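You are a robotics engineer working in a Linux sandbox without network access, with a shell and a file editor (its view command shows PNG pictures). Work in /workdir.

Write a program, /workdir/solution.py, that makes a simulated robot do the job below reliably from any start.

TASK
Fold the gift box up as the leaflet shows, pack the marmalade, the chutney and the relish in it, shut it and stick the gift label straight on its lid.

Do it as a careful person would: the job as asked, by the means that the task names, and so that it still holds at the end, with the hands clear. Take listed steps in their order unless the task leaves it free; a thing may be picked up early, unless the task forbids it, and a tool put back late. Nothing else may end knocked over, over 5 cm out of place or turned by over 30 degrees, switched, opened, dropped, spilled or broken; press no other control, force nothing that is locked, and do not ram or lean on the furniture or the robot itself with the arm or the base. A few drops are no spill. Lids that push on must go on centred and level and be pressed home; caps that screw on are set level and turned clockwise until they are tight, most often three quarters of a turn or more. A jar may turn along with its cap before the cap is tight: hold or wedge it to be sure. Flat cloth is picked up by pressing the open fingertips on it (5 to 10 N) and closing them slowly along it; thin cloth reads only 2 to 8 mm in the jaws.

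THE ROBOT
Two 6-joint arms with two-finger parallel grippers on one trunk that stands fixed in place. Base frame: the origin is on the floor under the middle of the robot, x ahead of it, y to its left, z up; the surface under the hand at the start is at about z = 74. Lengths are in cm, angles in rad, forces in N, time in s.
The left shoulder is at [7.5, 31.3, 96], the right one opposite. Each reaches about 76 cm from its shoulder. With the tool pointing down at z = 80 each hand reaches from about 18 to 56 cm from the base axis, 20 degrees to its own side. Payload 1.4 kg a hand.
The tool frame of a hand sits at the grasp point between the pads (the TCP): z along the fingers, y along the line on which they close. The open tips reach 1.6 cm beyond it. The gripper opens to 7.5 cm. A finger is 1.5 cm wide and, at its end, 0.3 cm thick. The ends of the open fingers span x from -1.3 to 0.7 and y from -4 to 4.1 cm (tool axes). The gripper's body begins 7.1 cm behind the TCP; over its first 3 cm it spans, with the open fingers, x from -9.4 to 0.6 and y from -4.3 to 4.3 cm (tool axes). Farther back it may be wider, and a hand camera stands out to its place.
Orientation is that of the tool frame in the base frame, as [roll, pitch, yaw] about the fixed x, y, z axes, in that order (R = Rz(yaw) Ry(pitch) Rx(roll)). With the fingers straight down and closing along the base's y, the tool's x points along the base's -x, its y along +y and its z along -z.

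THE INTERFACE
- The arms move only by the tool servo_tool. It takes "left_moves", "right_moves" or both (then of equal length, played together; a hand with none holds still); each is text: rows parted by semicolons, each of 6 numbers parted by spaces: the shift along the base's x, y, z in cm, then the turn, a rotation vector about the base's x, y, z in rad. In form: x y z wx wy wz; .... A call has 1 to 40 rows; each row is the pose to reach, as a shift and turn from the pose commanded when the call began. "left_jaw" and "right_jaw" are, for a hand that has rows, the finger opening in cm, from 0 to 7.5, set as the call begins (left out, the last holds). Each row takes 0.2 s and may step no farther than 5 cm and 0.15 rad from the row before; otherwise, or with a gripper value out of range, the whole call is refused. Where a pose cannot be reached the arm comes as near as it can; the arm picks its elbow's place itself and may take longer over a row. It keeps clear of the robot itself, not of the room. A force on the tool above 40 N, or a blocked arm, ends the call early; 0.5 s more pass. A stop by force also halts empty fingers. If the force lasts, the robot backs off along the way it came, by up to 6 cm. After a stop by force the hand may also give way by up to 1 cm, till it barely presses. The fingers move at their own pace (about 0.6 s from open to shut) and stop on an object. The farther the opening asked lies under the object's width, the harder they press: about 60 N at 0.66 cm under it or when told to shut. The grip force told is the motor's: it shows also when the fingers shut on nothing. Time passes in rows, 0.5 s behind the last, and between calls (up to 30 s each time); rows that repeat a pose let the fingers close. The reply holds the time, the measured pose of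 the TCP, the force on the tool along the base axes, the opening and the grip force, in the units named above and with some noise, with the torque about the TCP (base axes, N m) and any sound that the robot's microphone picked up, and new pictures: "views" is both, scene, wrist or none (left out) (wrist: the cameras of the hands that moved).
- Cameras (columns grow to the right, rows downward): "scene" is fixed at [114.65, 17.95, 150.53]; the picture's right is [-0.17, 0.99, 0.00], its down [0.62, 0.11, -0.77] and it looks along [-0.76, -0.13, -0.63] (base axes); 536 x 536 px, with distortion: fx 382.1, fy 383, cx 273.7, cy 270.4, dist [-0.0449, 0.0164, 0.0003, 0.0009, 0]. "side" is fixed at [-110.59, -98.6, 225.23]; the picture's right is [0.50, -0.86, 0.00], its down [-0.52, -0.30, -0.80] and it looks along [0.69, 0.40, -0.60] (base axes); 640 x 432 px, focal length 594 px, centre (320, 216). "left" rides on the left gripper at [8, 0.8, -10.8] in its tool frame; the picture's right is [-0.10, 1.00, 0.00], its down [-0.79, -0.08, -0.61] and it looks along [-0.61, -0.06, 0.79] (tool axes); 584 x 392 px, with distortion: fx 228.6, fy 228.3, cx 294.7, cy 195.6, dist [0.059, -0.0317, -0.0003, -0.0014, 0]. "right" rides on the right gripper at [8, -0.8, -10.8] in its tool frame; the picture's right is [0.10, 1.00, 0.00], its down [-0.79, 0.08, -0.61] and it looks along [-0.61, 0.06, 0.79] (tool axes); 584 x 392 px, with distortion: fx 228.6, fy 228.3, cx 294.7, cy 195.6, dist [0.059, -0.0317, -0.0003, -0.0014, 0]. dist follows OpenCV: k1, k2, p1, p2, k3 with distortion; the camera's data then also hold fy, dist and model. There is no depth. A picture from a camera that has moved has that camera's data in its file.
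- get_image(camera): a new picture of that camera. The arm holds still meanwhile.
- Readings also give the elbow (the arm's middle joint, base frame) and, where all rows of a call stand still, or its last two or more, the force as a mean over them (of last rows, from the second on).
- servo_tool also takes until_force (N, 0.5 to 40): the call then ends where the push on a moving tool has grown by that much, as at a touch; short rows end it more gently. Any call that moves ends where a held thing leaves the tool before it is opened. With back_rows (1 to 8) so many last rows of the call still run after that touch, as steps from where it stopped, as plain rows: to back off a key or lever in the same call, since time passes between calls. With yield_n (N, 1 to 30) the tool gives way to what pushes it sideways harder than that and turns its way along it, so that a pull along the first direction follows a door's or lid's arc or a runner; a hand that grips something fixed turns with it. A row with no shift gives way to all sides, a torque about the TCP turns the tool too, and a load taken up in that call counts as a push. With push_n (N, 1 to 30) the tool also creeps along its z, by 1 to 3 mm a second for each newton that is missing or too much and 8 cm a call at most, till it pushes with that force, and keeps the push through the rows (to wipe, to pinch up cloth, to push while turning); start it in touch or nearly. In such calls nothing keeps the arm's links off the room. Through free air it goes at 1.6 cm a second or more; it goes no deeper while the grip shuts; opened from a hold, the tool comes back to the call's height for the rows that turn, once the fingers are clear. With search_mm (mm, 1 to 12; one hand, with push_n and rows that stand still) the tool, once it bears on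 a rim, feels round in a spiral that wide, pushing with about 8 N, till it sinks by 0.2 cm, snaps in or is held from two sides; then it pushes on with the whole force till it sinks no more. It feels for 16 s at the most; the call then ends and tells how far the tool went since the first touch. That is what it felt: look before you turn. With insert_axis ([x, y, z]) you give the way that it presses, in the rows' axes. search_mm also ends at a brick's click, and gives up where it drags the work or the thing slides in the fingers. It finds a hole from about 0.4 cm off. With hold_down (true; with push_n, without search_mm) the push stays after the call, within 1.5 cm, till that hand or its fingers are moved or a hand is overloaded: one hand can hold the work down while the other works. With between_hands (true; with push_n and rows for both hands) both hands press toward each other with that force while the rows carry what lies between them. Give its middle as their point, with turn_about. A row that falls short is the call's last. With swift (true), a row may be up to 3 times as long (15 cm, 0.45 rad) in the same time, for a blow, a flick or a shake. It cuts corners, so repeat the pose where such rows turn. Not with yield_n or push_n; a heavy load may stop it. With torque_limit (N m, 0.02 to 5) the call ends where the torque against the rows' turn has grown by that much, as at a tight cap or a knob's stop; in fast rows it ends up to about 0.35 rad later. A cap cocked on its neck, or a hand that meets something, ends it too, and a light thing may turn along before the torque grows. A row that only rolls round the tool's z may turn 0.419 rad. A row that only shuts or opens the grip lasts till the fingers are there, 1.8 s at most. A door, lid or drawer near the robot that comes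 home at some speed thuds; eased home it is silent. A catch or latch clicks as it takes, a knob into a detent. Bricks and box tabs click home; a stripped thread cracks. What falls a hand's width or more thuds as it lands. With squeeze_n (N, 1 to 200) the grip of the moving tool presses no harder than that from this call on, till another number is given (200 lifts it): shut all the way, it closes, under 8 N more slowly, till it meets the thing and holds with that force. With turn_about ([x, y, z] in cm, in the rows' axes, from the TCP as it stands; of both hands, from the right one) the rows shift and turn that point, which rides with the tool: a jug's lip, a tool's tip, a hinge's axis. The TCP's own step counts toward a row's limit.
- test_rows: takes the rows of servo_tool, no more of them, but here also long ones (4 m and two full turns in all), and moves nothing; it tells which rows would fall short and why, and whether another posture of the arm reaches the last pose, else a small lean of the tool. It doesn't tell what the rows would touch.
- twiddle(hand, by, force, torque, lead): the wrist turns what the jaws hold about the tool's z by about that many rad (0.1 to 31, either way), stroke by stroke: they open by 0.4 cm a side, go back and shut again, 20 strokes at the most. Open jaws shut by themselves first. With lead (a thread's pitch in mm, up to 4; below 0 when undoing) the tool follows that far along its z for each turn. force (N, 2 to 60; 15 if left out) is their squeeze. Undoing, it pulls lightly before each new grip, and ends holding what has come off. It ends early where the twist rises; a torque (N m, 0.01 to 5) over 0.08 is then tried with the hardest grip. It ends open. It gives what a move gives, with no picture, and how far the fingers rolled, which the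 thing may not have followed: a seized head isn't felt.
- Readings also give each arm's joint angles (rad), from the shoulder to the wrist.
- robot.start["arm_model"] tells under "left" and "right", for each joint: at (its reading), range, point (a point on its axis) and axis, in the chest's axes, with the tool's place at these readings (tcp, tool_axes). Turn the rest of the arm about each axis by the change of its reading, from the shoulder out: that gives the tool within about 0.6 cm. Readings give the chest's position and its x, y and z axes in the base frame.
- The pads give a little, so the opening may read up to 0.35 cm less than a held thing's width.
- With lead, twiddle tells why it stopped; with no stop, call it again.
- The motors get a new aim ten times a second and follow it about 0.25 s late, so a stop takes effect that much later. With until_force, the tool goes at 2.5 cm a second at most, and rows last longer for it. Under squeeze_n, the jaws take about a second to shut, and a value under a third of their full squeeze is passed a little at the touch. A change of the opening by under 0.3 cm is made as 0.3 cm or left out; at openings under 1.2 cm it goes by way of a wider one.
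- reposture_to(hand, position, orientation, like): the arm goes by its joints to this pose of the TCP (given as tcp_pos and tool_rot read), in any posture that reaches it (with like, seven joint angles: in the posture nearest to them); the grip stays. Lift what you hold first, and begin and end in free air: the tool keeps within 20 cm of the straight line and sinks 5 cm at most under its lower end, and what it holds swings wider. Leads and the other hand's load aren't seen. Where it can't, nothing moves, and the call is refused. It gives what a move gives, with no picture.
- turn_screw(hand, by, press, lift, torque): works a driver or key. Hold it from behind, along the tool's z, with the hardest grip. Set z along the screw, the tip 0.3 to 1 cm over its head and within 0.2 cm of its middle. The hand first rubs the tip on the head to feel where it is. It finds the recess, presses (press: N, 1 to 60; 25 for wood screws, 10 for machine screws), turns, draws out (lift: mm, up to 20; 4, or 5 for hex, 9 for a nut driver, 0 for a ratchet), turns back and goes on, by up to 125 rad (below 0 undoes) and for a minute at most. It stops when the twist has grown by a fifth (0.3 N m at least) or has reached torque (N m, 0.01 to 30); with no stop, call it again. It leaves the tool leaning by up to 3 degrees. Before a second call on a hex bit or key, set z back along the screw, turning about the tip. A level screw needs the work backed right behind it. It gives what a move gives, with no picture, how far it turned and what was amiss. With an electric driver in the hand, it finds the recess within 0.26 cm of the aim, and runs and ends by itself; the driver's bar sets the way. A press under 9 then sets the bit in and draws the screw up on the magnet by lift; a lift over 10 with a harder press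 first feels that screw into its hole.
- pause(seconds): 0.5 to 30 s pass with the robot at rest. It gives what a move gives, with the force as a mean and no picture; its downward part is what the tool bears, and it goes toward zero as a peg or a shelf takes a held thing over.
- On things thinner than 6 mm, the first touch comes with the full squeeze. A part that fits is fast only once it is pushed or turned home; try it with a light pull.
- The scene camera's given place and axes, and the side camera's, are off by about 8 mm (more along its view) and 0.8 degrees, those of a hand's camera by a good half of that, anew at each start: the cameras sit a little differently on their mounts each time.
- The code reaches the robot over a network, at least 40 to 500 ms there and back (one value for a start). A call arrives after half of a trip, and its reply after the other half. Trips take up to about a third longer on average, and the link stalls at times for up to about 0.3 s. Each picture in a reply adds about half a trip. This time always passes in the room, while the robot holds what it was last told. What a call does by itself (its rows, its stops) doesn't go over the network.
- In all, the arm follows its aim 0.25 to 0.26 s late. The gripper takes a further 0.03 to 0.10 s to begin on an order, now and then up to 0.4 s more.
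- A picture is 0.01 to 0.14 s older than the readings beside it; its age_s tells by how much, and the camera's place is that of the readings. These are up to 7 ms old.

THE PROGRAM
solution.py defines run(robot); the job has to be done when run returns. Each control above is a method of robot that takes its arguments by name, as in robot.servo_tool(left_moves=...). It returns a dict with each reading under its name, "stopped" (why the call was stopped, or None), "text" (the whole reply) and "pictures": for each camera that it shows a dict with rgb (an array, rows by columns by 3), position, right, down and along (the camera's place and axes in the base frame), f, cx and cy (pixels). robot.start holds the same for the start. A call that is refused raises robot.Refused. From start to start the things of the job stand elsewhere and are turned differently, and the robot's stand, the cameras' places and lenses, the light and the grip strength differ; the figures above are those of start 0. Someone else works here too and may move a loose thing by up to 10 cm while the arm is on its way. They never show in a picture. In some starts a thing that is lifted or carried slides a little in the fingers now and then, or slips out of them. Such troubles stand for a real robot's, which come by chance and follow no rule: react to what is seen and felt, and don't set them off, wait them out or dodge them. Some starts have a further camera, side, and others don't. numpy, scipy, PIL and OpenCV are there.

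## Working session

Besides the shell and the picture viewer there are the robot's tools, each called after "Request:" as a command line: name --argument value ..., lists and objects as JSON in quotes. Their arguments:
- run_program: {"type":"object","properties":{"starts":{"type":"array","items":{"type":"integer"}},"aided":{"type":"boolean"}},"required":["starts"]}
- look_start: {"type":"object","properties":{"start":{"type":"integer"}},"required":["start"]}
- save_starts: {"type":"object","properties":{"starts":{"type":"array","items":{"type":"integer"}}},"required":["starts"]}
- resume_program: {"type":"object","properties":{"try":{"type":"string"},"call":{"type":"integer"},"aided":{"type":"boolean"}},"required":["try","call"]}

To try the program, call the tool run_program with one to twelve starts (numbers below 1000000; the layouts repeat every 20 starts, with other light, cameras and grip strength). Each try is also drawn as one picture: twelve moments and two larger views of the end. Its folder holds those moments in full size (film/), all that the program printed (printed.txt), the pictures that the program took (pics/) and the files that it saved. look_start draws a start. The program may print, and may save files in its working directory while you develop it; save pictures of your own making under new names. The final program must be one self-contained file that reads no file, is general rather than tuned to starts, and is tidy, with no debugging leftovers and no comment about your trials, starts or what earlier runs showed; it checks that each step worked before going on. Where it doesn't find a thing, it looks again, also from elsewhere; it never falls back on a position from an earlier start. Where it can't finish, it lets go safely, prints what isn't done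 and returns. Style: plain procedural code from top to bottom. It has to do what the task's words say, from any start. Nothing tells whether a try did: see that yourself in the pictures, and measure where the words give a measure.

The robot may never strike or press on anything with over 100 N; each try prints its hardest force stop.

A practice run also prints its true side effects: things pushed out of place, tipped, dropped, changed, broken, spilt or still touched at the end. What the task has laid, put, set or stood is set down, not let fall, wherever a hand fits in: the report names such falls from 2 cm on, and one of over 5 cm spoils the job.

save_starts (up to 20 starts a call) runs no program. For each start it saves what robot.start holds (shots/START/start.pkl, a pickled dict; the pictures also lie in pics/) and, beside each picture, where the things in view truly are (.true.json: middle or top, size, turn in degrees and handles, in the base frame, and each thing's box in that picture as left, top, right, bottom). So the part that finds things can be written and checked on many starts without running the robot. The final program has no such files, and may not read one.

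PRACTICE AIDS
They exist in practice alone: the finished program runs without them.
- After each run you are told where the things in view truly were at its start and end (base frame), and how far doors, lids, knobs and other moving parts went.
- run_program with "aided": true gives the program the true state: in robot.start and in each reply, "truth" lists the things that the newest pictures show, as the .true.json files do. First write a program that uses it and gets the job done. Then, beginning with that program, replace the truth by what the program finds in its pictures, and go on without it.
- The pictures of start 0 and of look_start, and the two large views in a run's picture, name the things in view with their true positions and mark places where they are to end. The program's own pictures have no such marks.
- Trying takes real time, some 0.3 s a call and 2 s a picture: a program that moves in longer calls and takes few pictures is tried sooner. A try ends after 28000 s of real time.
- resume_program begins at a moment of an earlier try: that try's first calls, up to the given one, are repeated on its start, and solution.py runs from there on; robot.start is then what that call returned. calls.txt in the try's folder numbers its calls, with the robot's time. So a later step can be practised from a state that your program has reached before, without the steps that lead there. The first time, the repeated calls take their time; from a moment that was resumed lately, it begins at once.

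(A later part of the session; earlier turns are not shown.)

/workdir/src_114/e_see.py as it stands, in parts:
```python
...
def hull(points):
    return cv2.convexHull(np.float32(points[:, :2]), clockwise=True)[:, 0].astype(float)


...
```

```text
truly, at the start (base frame, cm): gift box middle [34.4, 3.9, 74.1], turned -72.0 degrees; marmalade middle [50.6, 46.6, 76.7], turned 146.0 degrees; gift box inside top [34.8, 4.0, 74.3], turned -72.0 degrees; chutney middle [47.1, 39.2, 76.7], turned 155.0 degrees; relish middle [43.6, 31.7, 76.7], turned 164.0 degrees; gift label middle [45.6, -42.9, 81.5], turned -49.0 degrees; gift box front wall middle [25.9, 1.1, 74.1], turned to 0.0 degrees (shut 90.0, open 0.0); gift box right front ear middle [29.7, -10.3, 74.1], turned to -0.0 degrees (shut 90.0, open 0.0); gift box left inner wall middle [28.2, 23.1, 74.1], turned to 0.0 degrees (shut 90.0, open 0.0); gift box left wall top middle [29.3, 19.7, 74.1], turned to 0.0 degrees (shut 90.0, open 0.0); gift box left outer wall middle [30.4, 16.3, 74.1], turned to -0.0 degrees (shut 90.0, open 0.0); gift box right outer wall middle [38.4, -8.6, 74.1], turned to -0.0 degrees (shut 90.0, open 0.0); gift box left back ear middle [39.0, 18.0, 74.1], turned to 0.0 degrees (shut 90.0, open 0.0); gift box left front ear middle [22.4, 12.6, 74.1], turned to -0.0 degrees (shut 90.0, open 0.0); gift box right wall top middle [39.5, -12.0, 74.1], turned to 0.0 degrees (shut 90.0, open 0.0); gift box back wall middle [42.9, 6.6, 74.1], turned to -0.0 degrees (shut 90.0, open 0.0)
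truly, at the end (base frame, cm): gift box middle [40.0, -6.2, 74.1], turned -87.0 degrees; gift label middle [39.8, -9.1, 80.6], turned -88.0 degrees; label feeder middle [48.6, -40.2, 77.7], turned -49.0 degrees; jar tray middle [47.1, 39.1, 74.6], turned 155.0 degrees; gift box right wall top middle [40.4, -15.7, 80.7], turned to 90.4 degrees (shut 90.0, open 0.0); gift box right outer wall middle [40.4, -16.0, 77.4], turned to 89.6 degrees (shut 90.0, open 0.0); gift box right inner wall middle [40.4, -15.3, 77.4], turned to 89.0 degrees (shut 90.0, open 0.0); gift box right lid wing middle [40.5, -14.3, 78.1], turned to 103.2 degrees (shut 90.0, open 0.0); gift box lid middle [40.0, -6.2, 80.4], turned to 91.3 degrees (shut 90.0, open 0.0); gift box front wall middle [34.3, -6.5, 77.4], turned to 89.2 degrees (shut 90.0, open 0.0); gift box tuck flap middle [34.6, -6.4, 77.3], turned to 88.3 degrees (shut 90.0, open 0.0); gift box left wall top middle [39.5, 3.3, 80.6], turned to 92.1 degrees (shut 90.0, open 0.0); gift box back wall middle [45.5, -5.9, 77.4], turned to 91.1 degrees (shut 90.0, open 0.0); gift box left outer wall middle [39.5, 3.7, 77.4], turned to 89.6 degrees (shut 90.0, open 0.0); gift box left inner wall middle [39.5, 2.9, 77.4], turned to 87.3 degrees (shut 90.0, open 0.0); gift box left lid wing middle [39.7, 2.0, 78.1], turned to 103.2 degrees (shut 90.0, open 0.0)
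truly, parts that move: gift box front wall turns from 90 (shut) to 0 (open) degrees: 0 at the start, 0 to 137.9 on the way, 89.2 at the end; gift box right front ear turns from 90 (shut) to 0 (open) degrees: -0 at the start, -6 to 162 on the way, 89.5 at the end; gift box left inner wall turns from 90 (shut) to 0 (open) degrees: 0 at the start, 0 to 110.5 on the way, 87.3 at the end; gift box left wall top turns from 90 (shut) to 0 (open) degrees: 0 at the start, -0.6 to 94.3 on the way, 92.1 at the end; gift box left outer wall turns from 90 (shut) to 0 (open) degrees: -0 at the start, -0 to 90.4 on the way, 89.6 at the end; gift box right outer wall turns from 90 (shut) to 0 (open) degrees: -0 at the start, -0.1 to 90.4 on the way, 89.6 at the end; gift box left back ear turns from 90 (shut) to 0 (open) degrees: 0 at the start, -1.3 to 149.5 on the way, 89.5 at the end; gift box left front ear turns from 90 (shut) to 0 (open) degrees: -0 at the start, -6 to 160.1 on the way, 89.5 at the end
real 3778 cpu 129 jobs 30

start 51: the program ran to its end; ended at 1513 s after 808 calls; force stops 0; side effects: none; picture: runs/114_start51/film.png
truly, at the start (base frame, cm): gift box middle [37.4, -3.3, 74.1], turned -101.0 degrees; marmalade middle [34.5, 32.2, 76.7], turned -95.0 degrees; gift box inside top [37.8, -3.4, 74.3], turned -101.0 degrees; chutney middle [42.7, 32.8, 76.7], turned -86.0 degrees; relish middle [50.9, 33.3, 76.7], turned -77.0 degrees; gift label middle [40.7, -38.0, 81.5], turned -62.0 degrees; gift box front wall middle [28.7, -1.5, 74.1], turned to 0.0 degrees (shut 90.0, open 0.0); gift box right front ear middle [26.5, -13.3, 74.1], turned to -0.0 degrees (shut 90.0, open 0.0); gift box right outer wall middle [34.8,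 -16.1, 74.1], turned to -0.0 degrees (shut 90.0, open 0.0); gift box right wall top middle [34.1, -19.6, 74.1], turned to 0.0 degrees (shut 90.0, open 0.0); gift box left front ear middle [31.2, 10.2, 74.1], turned to -0.0 degrees (shut 90.0, open 0.0); gift box back wall middle [46.2, -5.0, 74.1], turned to -0.0 degrees (shut 90.0, open 0.0); gift box right back ear middle [43.6, -16.8, 74.1], turned to 0.0 degrees (shut 90.0, open 0.0); gift box right inner wall middle [33.4, -23.1, 74.1], turned to 0.0 degrees (shut 90.0, open 0.0); gift box left wall top middle [40.7, 13.1, 74.1], turned to 0.0 degrees (shut 90.0, open 0.0); gift box left outer wall middle [40.0, 9.6, 74.1], turned to -0.0 degrees (shut 90.0, open 0.0)
truly, at the end (base frame, cm): gift label middle [42.5, -2.0, 80.6], turned -76.0 degrees; label feeder middle [44.3, -36.1, 77.7], turned -62.0 degrees; jar tray middle [42.7, 32.8, 74.6], turned -86.0 degrees; gift box left wall top middle [39.4, 9.4, 80.7], turned to 89.3 degrees (shut 90.0, open 0.0); gift box left outer wall middle [39.3, 9.8, 77.4], turned to 89.6 degrees (shut 90.0, open 0.0); gift box right wall top middle [43.9, -9.1, 80.6], turned to 91.2 degrees (shut 90.0, open 0.0); gift box left inner wall middle [39.5, 9.1, 77.5], turned to 90.0 degrees (shut 90.0, open 0.0); gift box left lid wing middle [39.9, 8.1, 78.1], turned to 103.2 degrees (shut 90.0, open 0.0); gift box right outer wall middle [44.0, -9.4, 77.4], turned to 89.6 degrees (shut 90.0, open 0.0); gift box right inner wall middle [43.8, -8.7, 77.4], turned to 88.2 degrees (shut 90.0, open 0.0); gift box right lid wing middle [43.7, -7.7, 78.1], turned to 103.2 degrees (shut 90.0, open 0.0); gift box front wall middle [36.1, -1.1, 77.4], turned to 89.3 degrees (shut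 90.0, open 0.0); gift box tuck flap middle [36.4, -1.1, 77.3], turned to 88.3 degrees (shut 90.0, open 0.0); gift box lid middle [41.7, 0.2, 80.4], turned to 91.3 degrees (shut 90.0, open 0.0)
truly, parts that move: gift box front wall turns from 90 (shut) to 0 (open) degrees: 0 at the start, 0 to 138.6 on the way, 89.3 at the end; gift box right front ear turns from 90 (shut) to 0 (open) degrees: -0 at the start, -7.3 to 161.9 on the way, 89.5 at the end; gift box right outer wall turns from 90 (shut) to 0 (open) degrees: -0 at the start, -0 to 90.4 on the way, 89.6 at the end; gift box right wall top turns from 90 (shut) to 0 (open) degrees: 0 at the start, -0.6 to 97.1 on the way, 91.2 at the end; gift box left front ear turns from 90 (shut) to 0 (open) degrees: -0 at the start, -7.3 to 159.9 on the way, 89.5 at the end; gift box back wall turns from 90 (shut) to 0 (open) degrees: -0 at the start, -0 to 91.2 on the way, 91.1 at the end; gift box right back ear turns from 90 (shut) to 0 (open) degrees: 0 at the start, -1.3 to 149.7 on the way, 89.5 at the end; gift box right inner wall turns from 90 (shut) to 0 (open) degrees: 0 at the start, 0 to 104.1 on the way, 88.2 at the end
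real 3924 cpu 144 jobs 34

start 52: the program ran to its end; ended at 1328 s after 719 calls; force stops 0; side effects: none; picture: runs/114_start52/film.png
truly, at the start (base frame, cm): gift box middle [24.7, 4.0, 74.1], turned -110.0 degrees; marmalade middle [47.4, 36.9, 76.7], turned 74.0 degrees; gift box inside top [25.1, 3.8, 74.3], turned -110.0 degrees; chutney middle [39.3, 37.9, 76.7], turned 83.0 degrees; relish middle [31.2, 38.9, 76.7], turned 92.0 degrees; gift label middle [45.4, -35.0, 81.5], turned -40.0 degrees; gift box back wall middle [33.1, 0.9, 74.1], turned to -0.0 degrees (shut 90.0, open 0.0); gift box right outer wall middle [20.2, -8.4, 74.1], turned to -0.0 degrees (shut 90.0, open 0.0); gift box right back ear middle [28.9, -10.3, 74.1], turned to 0.0 degrees (shut 90.0, open 0.0); gift box front wall middle [16.4, 7.0, 74.1], turned to 0.0 degrees (shut 90.0, open 0.0); jar tray middle [39.3, 37.9, 74.6], turned 83.0 degrees; gift box right wall top middle [19.0, -11.7, 74.1], turned to -0.0 degrees (shut 90.0, open 0.0); gift box left inner wall middle [31.7, 22.9, 74.1], turned to 0.0 degrees (shut 90.0, open 0.0); gift box lid middle [41.3, -2.1, 74.1], turned to -0.0 degrees (shut 90.0, open 0.0); gift box right lid wing middle [37.5, -12.5, 74.1], turned to 0.0 degrees (shut 90.0, open 0.0); gift box left back ear middle [37.1, 12.2, 74.1], turned to 0.0 degrees (shut 90.0, open 0.0)
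truly, at the end (base frame, cm): gift box middle [43.6, -1.0, 74.1], turned -72.0 degrees; gift label middle [44.8, -3.0, 80.6], turned -72.0 degrees; jar tray middle [39.3, 37.9, 74.6], turned 83.0 degrees; label feeder middle [48.0, -31.9, 77.7], turned -40.0 degrees; gift box left wall top middle [40.6, 8.1, 80.7], turned to 89.4 degrees (shut 90.0, open 0.0); gift box right wall top middle [46.6, -10.0, 80.6], turned to 91.2 degrees (shut 90.0, open 0.0); gift box left outer wall middle [40.5, 8.4, 77.4], turned to 89.6 degrees (shut 90.0, open 0.0); gift box right outer wall middle [46.7, -10.3, 77.4], turned to 89.6 degrees (shut 90.0, open 0.0); gift box left inner wall middle [40.7, 7.7, 77.5], turned to 89.9 degrees (shut 90.0, open 0.0); gift box right inner wall middle [46.5, -9.7, 77.4], turned to 88.2 degrees (shut 90.0, open 0.0); gift box left lid wing middle [41.1, 6.8, 78.1], turned to 103.2 degrees (shut 90.0, open 0.0); gift box right lid wing middle [46.2, -8.7, 78.1], turned to 103.2 degrees (shut 90.0, open 0.0); gift box front wall middle [38.2, -2.8, 77.4], turned to 89.2 degrees (shut 90.0, open 0.0); gift box tuck flap middle [38.5, -2.7, 77.3], turned to 88.3 degrees (shut 90.0, open 0.0); gift box lid middle [43.6, -1.0, 80.4], turned to 91.3 degrees (shut 90.0, open 0.0)
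truly, parts that move: gift box back wall turns from 90 (shut) to 0 (open) degrees: -0 at the start, -0 to 91.2 on the way, 91.1 at the end; gift box right outer wall turns from 90 (shut) to 0 (open) degrees: -0 at the start, -4.7 to 90.4 on the way, 89.6 at the end; gift box right back ear turns from 90 (shut) to 0 (open) degrees: 0 at the start, -1.3 to 155.2 on the way, 89.5 at the end; gift box front wall turns from 90 (shut) to 0 (open) degrees: 0 at the start, 0 to 141.7 on the way, 89.2 at the end; gift box right wall top turns from 90 (shut) to 0 (open) degrees: -0 at the start, -0 to 99.2 on the way, 91.2 at the end; gift box left inner wall turns from 90 (shut) to 0 (open) degrees: 0 at the start, 0 to 118.4 on the way, 89.9 at the end; gift box lid turns from 90 (shut) to 0 (open) degrees: -0 at the start, -49.6 to 91.5 on the way, 91.3 at the end; gift box right lid wing turns from 90 (shut) to 0 (open) degrees: 0 at the start, 0 to 172 on the way, 103.2 at the end
real 3594 cpu 138 jobs 30

start 53: the program ran to its end; ended at 1350 s after 672 calls; force stops 1, the hardest at 42 N; side effects: none; picture: runs/114_start53/film.png
truly, at the start (base frame, cm): gift box middle [34.3, -11.3, 74.1], turned -110.0 degrees; marmalade middle [59.9, 27.4, 76.7], turned 163.0 degrees; gift box inside top [34.7, -11.4, 74.3], turned -110.0 degrees; chutney middle [58.7, 19.2, 76.7], turned 172.0 degrees; relish middle [57.6, 11.1, 76.7], turned -179.0 degrees; gift label middle [36.0, -45.7, 81.5], turned -113.0 degrees; gift box front wall middle [26.0, -8.2, 74.1], turned to 0.0 degrees (shut 90.0, open 0.0); gift box right outer wall middle [29.7, -23.5, 74.1], turned to -0.0 degrees (shut 90.0, open 0.0); gift box right front ear middle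 [21.9, -19.5, 74.1], turned to -0.0 degrees (shut 90.0, open 0.0); gift box right wall top middle [28.5, -26.9, 74.1], turned to 0.0 degrees (shut 90.0, open 0.0); gift box back wall middle [42.7, -14.4, 74.1], turned to -0.0 degrees (shut 90.0, open 0.0); gift box right back ear middle [38.3, -25.6, 74.1], turned to 0.0 degrees (shut 90.0, open 0.0); gift box right inner wall middle [27.3, -30.2, 74.1], turned to 0.0 degrees (shut 90.0, open 0.0); gift box left front ear middle [30.2, 3.0, 74.1], turned to -0.0 degrees (shut 90.0, open 0.0); gift box left outer wall middle [38.8, 1.0, 74.1], turned to -0.0 degrees (shut 90.0, open 0.0); gift box left back ear middle [46.7, -3.1, 74.1], turned to 0.0 degrees (shut 90.0, open 0.0)
truly, at the end (base frame, cm): gift label middle [38.5, -5.2, 80.6], turned -105.0 degrees; label feeder middle [39.7, -47.3, 77.7], turned -113.0 degrees; gift box right wall top middle [36.5, -11.8, 80.6], turned to 91.1 degrees (shut 90.0, open 0.0); gift box right outer wall middle [36.5, -12.1, 77.4], turned to 89.6 degrees (shut 90.0, open 0.0); gift box right inner wall middle [36.6, -11.4, 77.4], turned to 88.2 degrees (shut 90.0, open 0.0); gift box right lid wing middle [37.0, -10.5, 78.1], turned to 103.2 degrees (shut 90.0, open 0.0); gift box left wall top middle [41.2, 6.7, 80.6], turned to 90.6 degrees (shut 90.0, open 0.0); gift box left outer wall middle [41.3, 7.0, 77.4], turned to 89.6 degrees (shut 90.0, open 0.0); gift box left inner wall middle [41.1, 6.3, 77.4], turned to 88.8 degrees (shut 90.0, open 0.0); gift box left lid wing middle [41.0, 5.3, 78.1], turned to 103.2 degrees (shut 90.0, open 0.0); gift box lid middle [38.9, -2.6, 80.4], turned to 91.3 degrees (shut 90.0, open 0.0); jar tray middle [58.7, 19.3, 74.6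], turned 172.0 degrees; gift box back wall middle [44.3, -3.9, 77.4], turned to 91.1 degrees (shut 90.0, open 0.0); gift box front wall middle [33.4, -1.2, 77.4], turned to 89.3 degrees (shut 90.0, open 0.0); gift box tuck flap middle [33.6, -1.3, 77.3], turned to 88.3 degrees (shut 90.0, open 0.0)
truly, parts that move: gift box front wall turns from 90 (shut) to 0 (open) degrees: 0 at the start, 0 to 136.3 on the way, 89.3 at the end; gift box right outer wall turns from 90 (shut) to 0 (open) degrees: -0 at the start, -0 to 90.4 on the way, 89.6 at the end; gift box right front ear turns from 90 (shut) to 0 (open) degrees: -0 at the start, -3.2 to 172 on the way, 89.5 at the end; gift box right wall top turns from 90 (shut) to 0 (open) degrees: 0 at the start, -0.6 to 98.6 on the way, 91.1 at the end; gift box back wall turns from 90 (shut) to 0 (open) degrees: -0 at the start, -0.1 to 92.4 on the way, 91.1 at the end; gift box right back ear turns from 90 (shut) to 0 (open) degrees: 0 at the start, -1.3 to 155.7 on the way, 89.5 at the end; gift box right inner wall turns from 90 (shut) to 0 (open) degrees: 0 at the start, 0 to 107.5 on the way, 88.2 at the end; gift box left front ear turns from 90 (shut) to 0 (open) degrees: -0 at the start, -3.2 to 167.1 on the way, 89.5 at the end
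real 3594 cpu 119 jobs 27

start 54: the program ran to its end; ended at 1424 s after 675 calls; force stops 0; side effects: none; picture: runs/114_start54/film.png
truly, at the start (base frame, cm): gift box middle [30.4, -12.1, 74.1], turned -81.0 degrees; marmalade middle [30.3, 23.7, 76.7], turned -45.0 degrees; gift box inside top [30.8, -12.0, 74.3], turned -81.0 degrees; chutney middle [35.1, 30.3, 76.7], turned -36.0 degrees; relish middle [39.9, 37.0, 76.7], turned -27.0 degrees; gift label middle [41.0, -46.2, 81.5], turned -101.0 degrees; gift box front wall middle [21.6, -13.5, 74.1], turned to 0.0 degrees (shut 90.0, open 0.0); gift box back wall middle [39.2, -10.6, 74.1], turned to -0.0 degrees (shut 90.0, open 0.0); gift box right outer wall middle [32.5, -25.0, 74.1], turned to -0.0 degrees (shut 90.0, open 0.0); gift box right front ear middle [23.7, -25.3, 74.1], turned to -0.0 degrees (shut 90.0, open 0.0); gift box right back ear middle [41.0, -22.4, 74.1], turned to 0.0 degrees (shut 90.0, open 0.0); gift box right wall top middle [33.1, -28.5, 74.1], turned to 0.0 degrees (shut 90.0, open 0.0); gift box left outer wall middle [28.2, 0.9, 74.1], turned to -0.0 degrees (shut 90.0, open 0.0); gift box left front ear middle [19.8, -1.7, 74.1], turned to -0.0 degrees (shut 90.0, open 0.0); gift box left back ear middle [37.0, 1.2, 74.1], turned to 0.0 degrees (shut 90.0, open 0.0); gift box right inner wall middle [33.7, -32.0, 74.1], turned to 0.0 degrees (shut 90.0, open 0.0)
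truly, at the end (base frame, cm): gift box middle [39.2, 5.6, 74.1], turned -90.0 degrees; gift label middle [39.5, 3.4, 80.6], turned -90.0 degrees; jar tray middle [35.1, 30.3, 74.6], turned -36.0 degrees; label feeder middle [44.9, -46.9, 77.7], turned -100.0 degrees; gift box left wall top middle [39.2, 15.1, 80.6], turned to 90.5 degrees (shut 90.0, open 0.0); gift box left outer wall middle [39.2, 15.4, 77.4], turned to 89.6 degrees (shut 90.0, open 0.0); gift box left inner wall middle [39.2, 14.7, 77.4], turned to 88.8 degrees (shut 90.0, open 0.0); gift box left lid wing middle [39.3, 13.7, 78.1], turned to 103.2 degrees (shut 90.0, open 0.0); gift box lid middle [39.2, 5.6, 80.4], turned to 91.3 degrees (shut 90.0, open 0.0); gift box front wall middle [33.5, 5.6, 77.4], turned to 89.3 degrees (shut 90.0, open 0.0); gift box tuck flap middle [33.8, 5.6, 77.3], turned to 88.3 degrees (shut 90.0, open 0.0); gift box right wall top middle [39.1, -3.9, 80.6], turned to 92.5 degrees (shut 90.0, open 0.0); gift box right outer wall middle [39.1, -4.3, 77.4], turned to 89.6 degrees (shut 90.0, open 0.0); gift box back wall middle [44.8, 5.6, 77.4], turned to 91.1 degrees (shut 90.0, open 0.0); gift box right inner wall middle [39.1, -3.6, 77.4], turned to 86.9 degrees (shut 90.0, open 0.0); gift box right lid wing middle [39.2, -2.6, 78.1], turned to 103.2 degrees (shut 90.0, open 0.0)
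truly, parts that move: gift box front wall turns from 90 (shut) to 0 (open) degrees: 0 at the start, 0 to 140 on the way, 89.3 at the end; gift box back wall turns from 90 (shut) to 0 (open) degrees: -0 at the start, -0.1 to 91.2 on the way, 91.1 at the end; gift box right outer wall turns from 90 (shut) to 0 (open) degrees: -0 at the start, -0.1 to 90.4 on the way, 89.6 at the end; gift box right front ear turns from 90 (shut) to 0 (open) degrees: -0 at the start, -10.2 to 161.2 on the way, 89.5 at the end; gift box right back ear turns from 90 (shut) to 0 (open) degrees: 0 at the start, -1.3 to 156.6 on the way, 89.5 at the end; gift box right wall top turns from 90 (shut) to 0 (open) degrees: 0 at the start, -0.2 to 96.5 on the way, 92.5 at the end; gift box left outer wall turns from 90 (shut) to 0 (open) degrees: -0 at the start, -0.1 to 90.6 on the way, 89.6 at the end; gift box left front ear turns from 90 (shut) to 0 (open) degrees: -0 at the start, -10.2 to 171.6 on the way, 89.5 at the end
real 3636 cpu 117 jobs 28

start 57: the program ran to its end; ended at 935 s after 481 calls; force stops 2, the hardest at 51 N; side effects: jam tray was pushed out of place; jam box front is still touched; jam box right side is still touched; jam box right inner is still touched; picture: runs/114_start57/film.png
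truly, at the start (base frame, cm): gift box middle [42.2, -15.8, 74.1], turned -94.0 degrees; marmalade middle [56.8, 11.1, 76.7], turned 46.0 degrees; gift box inside top [42.6, -15.8, 74.3], turned -94.0 degrees; chutney middle [50.1, 15.8, 76.7], turned 55.0 degrees; relish middle [43.5, 20.6, 76.7], turned 64.0 degrees; gift label middle [40.4, -52.9, 81.5], turned -121.0 degrees; gift box front wall middle [33.4, -15.1, 74.1], turned to 0.0 degrees (shut 90.0, open 0.0); gift box right front ear middle [32.6, -27.1, 74.1], turned to -0.0 degrees (shut 90.0, open 0.0); gift box right outer wall middle [41.2, -28.9, 74.1], turned to -0.0 degrees (shut 90.0, open 0.0); gift box right wall top middle [40.9, -32.4, 74.1], turned to 0.0 degrees (shut 90.0, open 0.0); gift box left front ear middle [34.4, -3.2, 74.1], turned to -0.0 degrees (shut 90.0, open 0.0); gift box back wall middle [51.1, -16.5, 74.1], turned to -0.0 degrees (shut 90.0, open 0.0); gift box right inner wall middle [40.7, -36.0, 74.1], turned to 0.0 degrees (shut 90.0, open 0.0); gift box right back ear middle [50.0, -28.4, 74.1], turned to 0.0 degrees (shut 90.0, open 0.0); gift box left outer wall middle [43.2, -2.7, 74.1], turned to -0.0 degrees (shut 90.0, open 0.0); gift box left wall top middle [43.5, 0.8, 74.1], turned to 0.0 degrees (shut 90.0, open 0.0)
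truly, at the end (base frame, cm): gift box middle [26.7, -33.5, 88.5], turned -65.0 degrees; marmalade middle [60.6, 19.3, 76.7], turned 66.0 degrees; gift box inside top [27.1, -33.4, 88.3], turned -65.0 degrees; chutney middle [52.7, 21.5, 76.7], turned 75.0 degrees; relish middle [44.7, 23.6, 76.7], turned 84.0 degrees; gift label middle [40.4, -52.9, 81.5], turned -121.0 degrees; gift box right front ear middle [29.5, -38.7, 97.2], turned to 89.3 degrees (shut 90.0, open 0.0); gift box right outer wall middle [32.2, -39.3, 95.3], turned to 87.2 degrees (shut 90.0, open 0.0); gift box right inner wall middle [32.0, -36.9, 94.8], turned to 101.1 degrees (shut 90.0, open 0.0); gift box right wall top middle [34.1, -37.1, 97.2], turned to 45.1 degrees (shut 90.0, open 0.0); gift box front wall middle [24.2, -31.1, 94.1], turned to 87.7 degrees (shut 90.0, open 0.0); gift box right lid wing middle [42.6, -35.5, 95.9], turned to 0.1 degrees (shut 90.0, open 0.0); gift box lid middle [38.6, -26.8, 90.4], turned to -16.1 degrees (shut 90.0, open 0.0); gift box left inner wall middle [25.2, -24.2, 85.8], turned to 92.0 degrees (shut 90.0, open 0.0); gift box left wall top middle [26.9, -22.0, 87.4], turned to 87.3 degrees (shut 90.0, open 0.0); gift box left outer wall middle [24.9, -23.7, 85.4], turned to 89.6 degrees (shut 90.0, open 0.0)
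truly, parts that move: gift box front wall turns from 90 (shut) to 0 (open) degrees: 0 at the start, 0 to 138.2 on the way, 87.7 at the end; gift box right front ear turns from 90 (shut) to 0 (open) degrees: -0 at the start, -6.7 to 158.5 on the way, 89.3 at the end; gift box right outer wall turns from 90 (shut) to 0 (open) degrees: -0 at the start, -0 to 90.5 on the way, 87.2 at the end; gift box right wall top turns from 90 (shut) to 0 (open) degrees: 0 at the start, -0.5 to 65.8 on the way, 45.1 at the end; gift box left front ear turns from 90 (shut) to 0 (open) degrees: -0 at the start, -6.7 to 169.2 on the way, 89.5 at the end; gift box back wall turns from 90 (shut) to 0 (open) degrees: -0 at the start, -0 to 91.1 on the way, 90.3 at the end; gift box right inner wall turns from 90 (shut) to 0 (open) degrees: 0 at the start, 0 to 124.5 on the way, 101.1 at the end; gift box right back ear turns from 90 (shut) to 0 (open) degrees: 0 at the start, -1.3 to 163.5 on the way, 89.4 at the end
Not done: folding the box, packing the jars, shutting the box, sticking the label on straight (the box is not to be made out).
real 2661 cpu 104 jobs 19

start 59: the program ran to its end; ended at 1415 s after 731 calls; force stops 0; side effects: none; picture: runs/114_start59/film.png
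truly, at the start (base frame, cm): gift box middle [31.7, -2.9, 74.1], turned -44.0 degrees; marmalade middle [25.0, 40.2, 76.7], turned -125.0 degrees; gift box inside top [32.0, -2.6, 74.3], turned -44.0 degrees; chutney middle [32.3, 36.6, 76.7], turned -116.0 degrees; relish middle [39.7, 32.9, 76.7], turned -107.0 degrees; gift label middle [45.3, -39.9, 81.5], turned -55.0 degrees; gift box left lid wing middle [36.1, 17.6, 74.1], turned to 0.0 degrees (shut 90.0, open 0.0); gift box front wall middle [25.6, -9.2, 74.1], turned to 0.0 degrees (shut 90.0, open 0.0); gift box right front ear middle [34.2, -17.5, 74.1], turned to -0.0 degrees (shut 90.0, open 0.0); gift box right outer wall middle [41.1, -12.0, 74.1], turned to -0.0 degrees (shut 90.0, open 0.0); gift box right wall top middle [43.7, -14.5, 74.1], turned to 0.0 degrees (shut 90.0, open 0.0); jar tray middle [32.3, 36.6, 74.6], turned -116.0 degrees; gift box left back ear middle [29.2, 11.8, 74.1], turned to 0.0 degrees (shut 90.0, open 0.0); gift box back wall middle [37.9, 3.6, 74.1], turned to -0.0 degrees (shut 90.0, open 0.0); gift box right back ear middle [46.4, -4.9, 74.1], turned to 0.0 degrees (shut 90.0, open 0.0); gift box tuck flap middle [49.8, 15.8, 74.1], turned to -0.0 degrees (shut 90.0, open 0.0)
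truly, at the end (base frame, cm): gift label middle [43.8, -2.5, 80.6], turned -73.0 degrees; jar tray middle [32.3, 36.6, 74.6], turned -116.0 degrees; label feeder middle [48.7, -37.6, 77.7], turned -55.0 degrees; gift box left wall top middle [39.9, 9.3, 80.7], turned to 86.3 degrees (shut 90.0, open 0.0); gift box left outer wall middle [39.8, 9.6, 77.4], turned to 89.6 degrees (shut 90.0, open 0.0); gift box right wall top middle [45.2, -9.0, 80.6], turned to 91.2 degrees (shut 90.0, open 0.0); gift box left inner wall middle [40.0, 8.9, 77.5], turned to 93.1 degrees (shut 90.0, open 0.0); gift box left lid wing middle [40.4, 8.0, 78.1], turned to 102.0 degrees (shut 90.0, open 0.0); gift box right outer wall middle [45.3, -9.3, 77.4], turned to 89.6 degrees (shut 90.0, open 0.0); gift box right inner wall middle [45.1, -8.7, 77.4], turned to 88.2 degrees (shut 90.0, open 0.0); gift box right lid wing middle [45.0, -7.7, 78.1], turned to 103.2 degrees (shut 90.0, open 0.0); gift box front wall middle [37.1, -1.5, 77.4], turned to 89.2 degrees (shut 90.0, open 0.0); gift box tuck flap middle [37.4, -1.4, 77.3], turned to 88.3 degrees (shut 90.0, open 0.0); gift box lid middle [42.6, 0.1, 80.4], turned to 91.3 degrees (shut 90.0, open 0.0)
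truly, parts that move: gift box left lid wing turns from 90 (shut) to 0 (open) degrees: 0 at the start, 0 to 172 on the way, 102 at the end; gift box front wall turns from 90 (shut) to 0 (open) degrees: 0 at the start, 0 to 138.7 on the way, 89.2 at the end; gift box right front ear turns from 90 (shut) to 0 (open) degrees: -0 at the start, -7.8 to 166.2 on the way, 89.5 at the end; gift box right outer wall turns from 90 (shut) to 0 (open) degrees: -0 at the start, -0.2 to 90.4 on the way, 89.6 at the end; gift box right wall top turns from 90 (shut) to 0 (open) degrees: 0 at the start, -0.6 to 98.4 on the way, 91.2 at the end; gift box left back ear turns from 90 (shut) to 0 (open) degrees: 0 at the start, -1.3 to 151.6 on the way, 89.5 at the end; gift box back wall turns from 90 (shut) to 0 (open) degrees: -0 at the start, -0 to 91.9 on the way, 91.1 at the end; gift box right back ear turns from 90 (shut) to 0 (open) degrees: 0 at the start, -1.3 to 157.3 on the way, 89.5 at the end
real 3828 cpu 122 jobs 28

start 61: the program ran to its end; ended at 875 s after 520 calls; force stops 0; side effects: none; picture: runs/114_start61/film.png
truly, at the start (base frame, cm): gift box middle [32.5, -15.8, 74.1], turned -75.0 degrees; marmalade middle [46.8, 33.6, 76.7], turned 122.0 degrees; gift box inside top [32.9, -15.7, 74.3], turned -75.0 degrees; chutney middle [40.6, 28.2, 76.7], turned 131.0 degrees; relish middle [34.5, 22.8, 76.7], turned 140.0 degrees; gift label middle [42.4, -45.7, 81.5], turned -121.0 degrees; gift box front wall middle [24.0, -18.0, 74.1], turned to 0.0 degrees (shut 90.0, open 0.0); gift box back wall middle [41.2, -13.5, 74.1], turned to -0.0 degrees (shut 90.0, open 0.0); gift box left front ear middle [21.0, -6.4, 74.1],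 turned to -0.0 degrees (shut 90.0, open 0.0); gift box left outer wall middle [29.2, -3.1, 74.1], turned to -0.0 degrees (shut 90.0, open 0.0); gift box right front ear middle [27.1, -29.6, 74.1], turned to -0.0 degrees (shut 90.0, open 0.0); gift box right outer wall middle [35.9, -28.5, 74.1], turned to -0.0 degrees (shut 90.0, open 0.0); gift box left inner wall middle [27.4, 3.8, 74.1], turned to 0.0 degrees (shut 90.0, open 0.0); gift box left wall top middle [28.3, 0.4, 74.1], turned to 0.0 degrees (shut 90.0, open 0.0); gift box left back ear middle [38.0, -1.9, 74.1], turned to 0.0 degrees (shut 90.0, open 0.0); gift box right back ear middle [44.1, -25.2, 74.1], turned to 0.0 degrees (shut 90.0, open 0.0)
truly, at the end (base frame, cm): gift box middle [35.9, -3.2, 74.2], turned -59.0 degrees; marmalade middle [46.8, 33.6, 76.7], turned 122.0 degrees; gift box inside top [36.3, -3.0, 74.3], turned -59.0 degrees; chutney middle [40.6, 28.2, 76.7], turned 131.0 degrees; relish middle [34.5, 22.8, 76.7], turned 140.0 degrees; gift label middle [42.4, -45.7, 81.5], turned -121.0 degrees; label feeder middle [45.9, -47.8, 77.7], turned -121.0 degrees; jar tray middle [40.6, 28.2, 74.6], turned 131.0 degrees; gift box right front ear middle [36.7, -16.8, 77.2], turned to -0.9 degrees (shut 90.0, open 0.0); gift box right inner wall middle [46.4, -20.4, 74.8], turned to 11.8 degrees (shut 90.0, open 0.0); gift box left inner wall middle [25.5, 14.0, 74.9], turned to 13.7 degrees (shut 90.0, open 0.0); gift box right wall top middle [44.6, -17.5, 74.2], turned to 0.2 degrees (shut 90.0, open 0.0); gift box right outer wall middle [42.7, -14.4, 74.1], turned to -0.0 degrees (shut 90.0, open 0.0); gift box left wall top middle [27.3, 11.1, 74.2], turned to 0.1 degrees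 (shut 90.0, open 0.0); gift box left lid wing middle [45.3, 15.5, 74.2], turned to 0.1 degrees (shut 90.0, open 0.0); gift box left back ear middle [37.2, 11.6, 74.2], turned to 0.0 degrees (shut 90.0, open 0.0)
truly, parts that move: gift box front wall turns from 90 (shut) to 0 (open) degrees: 0 at the start, 0 to 140.5 on the way, 76.7 at the end; gift box back wall turns from 90 (shut) to 0 (open) degrees: -0 at the start, -0.1 to 0.1 on the way, 0 at the end; gift box left front ear turns from 90 (shut) to 0 (open) degrees: -0 at the start, -11.4 to -0 on the way, -0.9 at the end; gift box left outer wall turns from 90 (shut) to 0 (open) degrees: -0 at the start, -0.1 to 0.1 on the way, -0 at the end; gift box right front ear turns from 90 (shut) to 0 (open) degrees: -0 at the start, -11.4 to -0 on the way, -0.9 at the end; gift box right outer wall turns from 90 (shut) to 0 (open) degrees: -0 at the start, -0 to 0.2 on the way, -0 at the end; gift box left inner wall turns from 90 (shut) to 0 (open) degrees: 0 at the start, -0.1 to 39.3 on the way, 13.7 at the end; gift box left wall top turns from 90 (shut) to 0 (open) degrees: 0 at the start, -0.6 to 0.4 on the way, 0.1 at the end
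Not done: folding the box, packing the jars, shutting the box, sticking the label on straight (a step has failed again and again).
real 1997 cpu 82 jobs 30

start 63: the program ran to its end; ended at 66 s after 41 calls; force stops 0; side effects: none; picture: runs/114_start63/film.png
truly, at the start (base frame, cm): gift box middle [27.3, -7.9, 74.1], turned -98.0 degrees; marmalade middle [38.8, 25.6, 76.7], turned 95.0 degrees; gift box inside top [27.7, -8.0, 74.3], turned -98.0 degrees; chutney middle [30.8, 23.6, 76.7], turned 104.0 degrees; relish middle [22.8, 21.6, 76.7], turned 113.0 degrees; gift label middle [49.4, -38.7, 81.5], turned -60.0 degrees; gift box back wall middle [36.1, -9.1, 74.1], turned to -0.0 degrees (shut 90.0, open 0.0); gift box right back ear middle [34.4, -21.0, 74.1], turned to 0.0 degrees (shut 90.0, open 0.0); gift box right outer wall middle [25.6, -20.9, 74.1], turned to -0.0 degrees (shut 90.0, open 0.0); gift box left wall top middle [29.5, 8.6, 74.1], turned to 0.0 degrees (shut 90.0, open 0.0); gift box left outer wall middle [29.0, 5.1, 74.1], turned to -0.0 degrees (shut 90.0, open 0.0); gift box left inner wall middle [29.9, 12.1, 74.1], turned to 0.0 degrees (shut 90.0, open 0.0); gift box left front ear middle [20.2, 5.1, 74.1], turned to -0.0 degrees (shut 90.0, open 0.0); gift box lid middle [44.8, -10.2, 74.1], turned to -0.0 degrees (shut 90.0, open 0.0); gift box right wall top middle [25.1, -24.5, 74.1], turned to 0.0 degrees (shut 90.0, open 0.0); gift box front wall middle [18.5, -6.8, 74.1], turned to 0.0 degrees (shut 90.0, open 0.0)
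truly, at the end (base frame, cm): gift box middle [27.3, -7.9, 74.1], turned -98.0 degrees; marmalade middle [38.8, 25.6, 76.7], turned 95.0 degrees; gift box inside top [27.7, -8.0, 74.3], turned -98.0 degrees; chutney middle [30.8, 23.6, 76.7], turned 104.0 degrees; relish middle [22.8, 21.6, 76.7], turned 113.0 degrees; gift label middle [49.4, -38.7, 81.5], turned -60.0 degrees; gift box right inner wall middle [24.6, -28.0, 74.1], turned to 0.0 degrees (shut 90.0, open 0.0); jar tray middle [30.8, 23.6, 74.6], turned 104.0 degrees; gift box right wall top middle [25.1, -24.5, 74.1], turned to 0.0 degrees (shut 90.0, open 0.0); gift box right back ear middle [34.4, -21.0, 74.1], turned to 0.0 degrees (shut 90.0, open 0.0); gift box right outer wall middle [25.6, -20.9, 74.1], turned to -0.0 degrees (shut 90.0, open 0.0); label feeder middle [52.9, -36.6, 77.7], turned -60.0 degrees; gift box right lid wing middle [43.3, -21.3, 74.1], turned to 0.0 degrees (shut 90.0, open 0.0); gift box right front ear middle [17.0, -18.7, 74.1], turned to -0.0 degrees (shut 90.0, open 0.0); gift box left inner wall middle [29.9, 12.1, 74.1], turned to 0.0 degrees (shut 90.0, open 0.0); gift box left wall top middle [29.5, 8.6, 74.1], turned to 0.0 degrees (shut 90.0, open 0.0)
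truly, parts that move: gift box back wall turns from 90 (shut) to 0 (open) degrees: -0 at the start, -0 to -0 on the way, -0 at the end; gift box right back ear turns from 90 (shut) to 0 (open) degrees: 0 at the start, 0 to 0 on the way, 0 at the end; gift box right outer wall turns from 90 (shut) to 0 (open) degrees: -0 at the start, -0 to -0 on the way, -0 at the end; gift box left wall top turns from 90 (shut) to 0 (open) degrees: 0 at the start, 0 to 0 on the way, 0 at the end; gift box left outer wall turns from 90 (shut) to 0 (open) degrees: -0 at the start, -0 to -0 on the way, -0 at the end; gift box left inner wall turns from 90 (shut) to 0 (open) degrees: 0 at the start, 0 to 0 on the way, 0 at the end; gift box left front ear turns from 90 (shut) to 0 (open) degrees: -0 at the start, -0 to -0 on the way, -0 at the end; gift box lid turns from 90 (shut) to 0 (open) degrees: -0 at the start, -0 to -0 on the way, -0 at the end
Not done: finding the things, folding the box, packing the jars, shutting the box, sticking the label on straight (the chutney is not to be found).
real 122 cpu 8 jobs 0
```

```bash
cd /workdir; cut -c1-12 /tmp/dry114 | tr '\n' ' '; echo; ./lg 114 63 200 | sed 's/np.float32//g; s/array//g' | tail -14; grep -n "def hues" -A48 src/e_see.py
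```

```text
3 OK 33s p.l 17 OK 45s p. 2 OK 60s p.r 4 OK 47s p.l 13 OK 40s p. 15 OK 50s p. 16 OK 46s p. 18 OK 65s p. 0 OK 29s p.l 1 OK 51s p.r 
29 cal 1.58 n=12
33 things [0.89 0.4 0.83]
35 tray 0.5368899 [7. 96.5]
35 jars ('m', ([47.4, -92.9]), (0.0)) ('c', ([73.2, -70.2]), (0.0)) ('r', ([71.6, -81. ]), (0.0))
37 tray 0.5366934 [0. 0.]
37 jars ('m', ([65.7, -104.2]), (0.12)) ('c', ([87.5, -67.5]), (0.0)) ('r', ([67.8, -93.4]), (0.1))
39 tray 0.5327878 [0. 0.]
39 jars ('m', ([27.7, -80.8]), (0.28)) ('c', ([51.2, -24.8]), (0.09)) ('r', ([41.8, -69.8]), (0.12))
41 {'reposture_to': (4, 6), 'servo_tool': (20, 80), 'left': (6, 11), 'right': (9, 11), 'scene': (1, 1), 'side': (1, 1)}
15:def hues(view):
16-    """The smoothed picture and its redness."""
17-    rgb = cv2.GaussianBlur(view.rgb.astype(np.float32), (0, 0), 0.6)
18-    return rgb, (rgb[..., 0] - rgb[..., 1]) / (rgb[..., 0] + rgb[..., 1] + 25)
19-
20-
21-def likeness(view, thing):
22-    """How much each pixel has the colour of a thing, from -1 to 1."""
23-    rgb, red = hues(view)
24-    r, g, b = np.moveaxis(rgb, -1, 0)
25-    pale = (b + 10) / (g + 10)
26-    table = np.median(np.r_[pale[(red > 0.03) & (red < 0.15) & (g > 130)], 0.7])
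27-    white = (pale - table) / max(0.98 - table, 0.1)
28-    tests = {'card': [np.where((red > 0.2) & (g - b < 0.17 * (r - b) + 4), 6 * red - 1.2, np.where((red > 0.03) & (g > 70), -1, -0.1))],
29-             'tray': [(150 - r) / 40, (r - b - 15) / 10],
30-             'marmalade': [(r - b - 100) / 30, (g - b - 30) / 20],
31-             'chutney': [(red - 0.16) / 0.08, (0.25 * (r - b) - g + b) / 6],
32-             'relish': [(g - r) / 15],
33-             'label': [(b / (cv2.dilate(b, np.ones((31, 31))) + 1) - 0.76) / 0.1, (g - 110) / 30],
34-             'feeder': [np.clip((white - 0.47) / 0.27, 0, 1) * (g - 140) / 40],
35-             'leaflet': [(pale - 0.79 - 0.15 * np.log((g + 10) / 170)) / 0.07, (g - 60) / 20]}
36-    return np.clip(np.min(tests[thing], 0), -1, 1).astype(np.float32)
37-
38-
39-def match(views, thing, shapes, level, around, spread, yaws, grain=0.5):
40-    """The level pose near a point at which weighted shapes best cover a thing's colour in the views, and how well they do, up to 1."""
41-    reach = int(max(np.linalg.norm(corners, axis=1).max() for corners, _ in shapes) / grain) + 2
42-    steps = grain * np.arange(-reach - int(spread / grain), reach + int(spread / grain) + 1)
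43-    ground = np.dstack(np.meshgrid(around[0] + steps, around[1] + steps, level))
44-    votes, counts = np.zeros((2, len(steps), len(steps)), np.float32)
45-    for view in views:
46-        pixels = project(view, ground)
47-        seen = in_picture(view, pixels) * sample(view.clear, pixels)
48-        votes += seen * sample(likeness(view, thing), pixels)
49-        counts += seen
50-    found, votes = [], cv2.GaussianBlur(votes / np.maximum(counts, 1), (0, 0), 0.12 / grain)
51-    for yaw in yaws:
52-        pattern = np.zeros((2 * reach + 1,) * 2, np.float32)
53-        for corners, weight in shapes:
54-            cv2.fillPoly(pattern, [np.round(16 * (corners @ turn(EZ, yaw)[:2, :2].T / grain + reach)).astype(np.int32)], weight, shift=4)
55-        _, best, _, at = cv2.minMaxLoc(cv2.matchTemplate(votes, pattern, cv2.TM_CCORR))
56-        found.append((pose(turn(EZ, yaw), ground[at[1] + reach, at[0] + reach]), best / np.abs(pattern).sum()))
57-    return max(found, key=lambda one: one[1])
58-
59-
60-HALF = [(-11.1, 0), (-11.4, .7), (-12.1, 1.0), (-12.09, 9.5), (-11.88, 9.5), (-11.73, 12.16), (-10.29, 14.7), (-6.5, 14.7), (-6.1, 14.25), (-5.78, 14.25),
61-        (-5.78, 16.33), (-5.38, 16.33), (-5.38, 17), (-5.08, 23.2), (5.08, 23.2), (5.38, 17), (5.38, 16.33), (5.78, 16.33), (5.78, 14.25), (6.1, 14.25), (6.5, 14.7), (10.29, 14.7),
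62-        (11.75, 12.16), (11.9, 9.5), (12.13, 9.5), (12.45, 8.72), (12.78, 10.45), (13.88, 11.94), (15.37, 13.19), (16.98, 14.25), (20.42, 14.25), (22.38, 8.72), (23.13, 8.72),
63-        (23.13, 8.25), (26.9, 8.25), (27.9, 7.98), (28.63, 7.25), (28.89, 6.25), (28.89, 0)]
```

```bash
cd /workdir && ./lg 114 61 130 | grep -v glance | sed -n '22,75p'
```

```text
90 toe [0.23 -0.05 -0.2 ]
91 toe [-0.05 0.07 -0.15]
94 gaps 7.02 5.66 foot 0.00
104 ## > q0.65 34 -12 8 (0.0 0.0 -0) li=0(13)
104 ## 181s pinch_up l li
104 pinch the left inner l 0.28 (1.6 20.4 1.4 z+1-1-9 x-9-0-1)
109 toe [0.33 -0.1 -0.28]
110 toe [-0.17 0.16 -0.26]
113 gaps 6.86 6.24 foot 0.10
123 ## > q0.65 34 -12 8 (0.0 0.1 -0) 
123 ## 214s pinch_up l front
123 pinch the front l -0.28 (-8.9 -6.5 1.6 z+1-4-8 x+0+8-4)
129 toe [0.05 -0.36 -0.38]
132 gaps 6.36 5.73 foot 0.66
142 ## > q0.66 34 -12 8 (-0.1 0.1 -0) front=-0(13)
142 ## 252s pinch_up l front
142 pinch the front l -0.36 (-8.9 -6.5 1.6 z+1-4-8 x+0+8-4)
147 toe [0.43 -0.43 -0.39]
148 toe [0.02 -0.03 -0.34]
151 gaps 6.71 5.77 foot 0.37
161 ## > q0.66 34 -12 8 (-0.1 0.0 -0) front=-0(13)
161 ## 287s pinch_up r front
161 pinch the front r -0.31 (-8.9 -5.5 1.6 z+1+4-8 x-0+8+4)
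166 toe [-0.14 0.17 0.05]
169 gaps 6.83 5.89 foot -0.46
179 ## > q0.65 34 -12 8 (-0.1 -0.0 -0) front=-0(13)
179 no room: the right hand has no room to pinch the tuck
179 ## 319s move [34 -6 24] c0.8 n0
185 slide at [-1.19 22.87 -0.03] lag [0.84 -0.29 0.37] rot [-1. -2. 1.] F [-0. -4. 8.] gap 0.0 39.4
185 slide at [9.45 -5.61 0.37] lag [0.31 -0.01 -0.04] rot [-0. -1. 0.] F [-6. -4. 8.] gap 0.0 44.8
193 ## > q0.64 34 -6 22 (-0.0 -0.0 -2) 
193 ## 344s pinch_up l front
193 pinch the front l 0.35 (-9.2 -6.6 1.4 z+1-2-9 x+0+9-2)
199 toe [0.19 -0.16 -0.25]
202 gaps 6.04 6.04 foot 0.92
212 ## > q0.63 34 -6 22 (-0.1 -0.0 0) 
212 ## 378s sweep_over r front
212 fold the front r 0.72 (-11.2 -5.4 1.2 z+3+3-8 x-1+8+3)
212 hold l 0.61 (3.5 0.9 0.4 z-0-4-8 x-9+1-0)
226 at [-2.04 -6.07 3.1 ] lag [0.26 0.07 -0.38] rot [-0. -1. 0.] F [-7. -2. 10.] gap 3.51 1.5
227 34 -6 23 (0.0 -0.1 0) front=140(10) lfe=-11(0) rfe=-11(-0) tilt 0
238 ## > q0.61 34 -6 23 (0.1 0.0 0) 
238 ## 424s pinch_up l tuck
238 pinch the tuck l 0.32 (26.0 5.0 1.4 z-1-4-8 x-0+8-4)
243 toe [-0.12 -0.05 0.15]
246 gaps 6.36 5.15 foot -0.35
256 ## > q0.60 34 -6 23 (0.2 0.1 -0) tuck=0(13)
256 ## 457s pinch_up l tuck
256 pinch the tuck l 0.30 (26.0 5.0 1.4 z-1-4-8 x-0+8-4)
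261 toe [0.09 0.22 0.01]
264 gaps 6.04 5.15 foot -0.03
274 ## > q0.61 34 -6 23 (0.3 0.1 0) tuck=0(13)
274 ## 489s pinch_up l tuck
274 pinch the tuck l 0.31 (26.3 5.0 1.4 z-1-4-8 x-0+8-4)
```

```bash
cd /workdir && ./lg 114 61 100 | grep -v 'glance\|slide at\|no room' | sed -n '72,200p' | sed -E 's/^[0-9]+ //; s/## //' | tr '\n' '|' | sed -E 's/\|([0-9]+s )/\n\1/g' | cut -c1-260; ./lg 114 61 200 | head -8; ls runs/114_start61/film
```

```text
> q0.60 35 -6 23 (0.3 0.1 0) tuck=0(13)
520s pinch_up l tuck|pinch the tuck l 0.30 (25.9 5.0 1.4 z-1-4-8 x-0+8-4)|toe [0.08 0.15 0.12]|gaps 6.20 5.26 foot -0.29|> q0.61 35 -5 23 (0.2 0.1 0) tuck=0(13)
552s move [36 -3 32] c0.8 n1|> q0.61 36 -3 30 (-0.3 -0.3 -2) 
577s pinch_up l tuck|pinch the tuck l 0.25 (26.0 4.9 1.3 z-1-3-9 x-0+9-3)|toe [0.09 0.26 0.16]|gaps 6.20 5.26 foot -0.07|> q0.63 36 -3 30 (0.1 0.1 0) tuck=0(13)
610s pinch_up l tuck|pinch the tuck l 0.28 (26.0 4.9 1.3 z-1-3-9 x-0+9-3)|toe [-0.14 0.18 0.05]|gaps 6.24 5.03 foot -0.32|> q0.63 36 -3 30 (0.0 0.1 0) tuck=0(13)
642s pinch_up l tuck|pinch the tuck l 0.28 (26.3 4.9 1.3 z-1-3-9 x-0+9-3)|toe [-0.21 0.12 0.03]|gaps 6.04 5.26 foot -0.05|> q0.63 36 -3 31 (-0.1 0.1 1) tuck=4(13)
674s move [36 -3 32] c0.8 n0|> q0.62 36 -3 31 (-0.2 -0.1 -1) 
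696s move [36 -3 32] c0.8 n0|> q0.62 36 -3 31 (-0.2 -0.1 -1) 
715s move [36 -3 32] c0.8 n0|> q0.62 36 -3 31 (-0.2 -0.1 -1) 
734s move [36 -3 32] c0.8 n0|> q0.63 36 -3 31 (-0.2 -0.1 -1) 
753s move [36 -3 32] c0.8 n0|> q0.63 36 -3 31 (-0.2 -0.1 -1) 
772s move [36 -3 32] c0.8 n0|> q0.62 36 -3 31 (-0.1 -0.1 -1) 
790s move [36 -3 32] c0.8 n0|> q0.62 36 -3 31 (-0.1 -0.1 -1) 
809s move [36 -3 32] c0.8 n0|> q0.63 36 -3 31 (-0.1 -0.1 -1) 
828s move [36 -3 32] c0.8 n0|> q0.62 36 -3 31 (-0.1 -0.1 -1) 
847s move [36 -3 32] c0.8 n0|> q0.62 36 -3 31 (-0.1 -0.1 -1) 
866s move [36 -3 32] c0.8 n0|{'reposture_to': (62, 91), 'servo_tool': (239, 1544), 'left': (63, 70), 'right': (51, 67), 'scen|
29 cal 1.07 n=12
33 things [0.88 0.58 0.79]
35 tray 0.49660313 [0. 0.5]
35 jars ('m', array([-0.4, -0.1]), np.float32(0.84)) ('c', array([-0.2, 0. ]), np.float32(0.89)) ('r', array([-0.1, 0. ]), np.float32(0.9))
35 ## 60s pinch_up r ri
35 pinch the right inner r 0.35 (0.5 -20.1 1.5 z+4+1-8 x-8+0-4)
39 glance 0.64 [0. 0.13]
40 toe [-0.22 -0.08 0.09]
00_0s.png
01_95s.png
02_212s.png
03_378s.png
04_488s.png
05_578s.png
06_675s.png
07_723s.png
08_760s.png
09_798s.png
10_835s.png
11_875s.png
```

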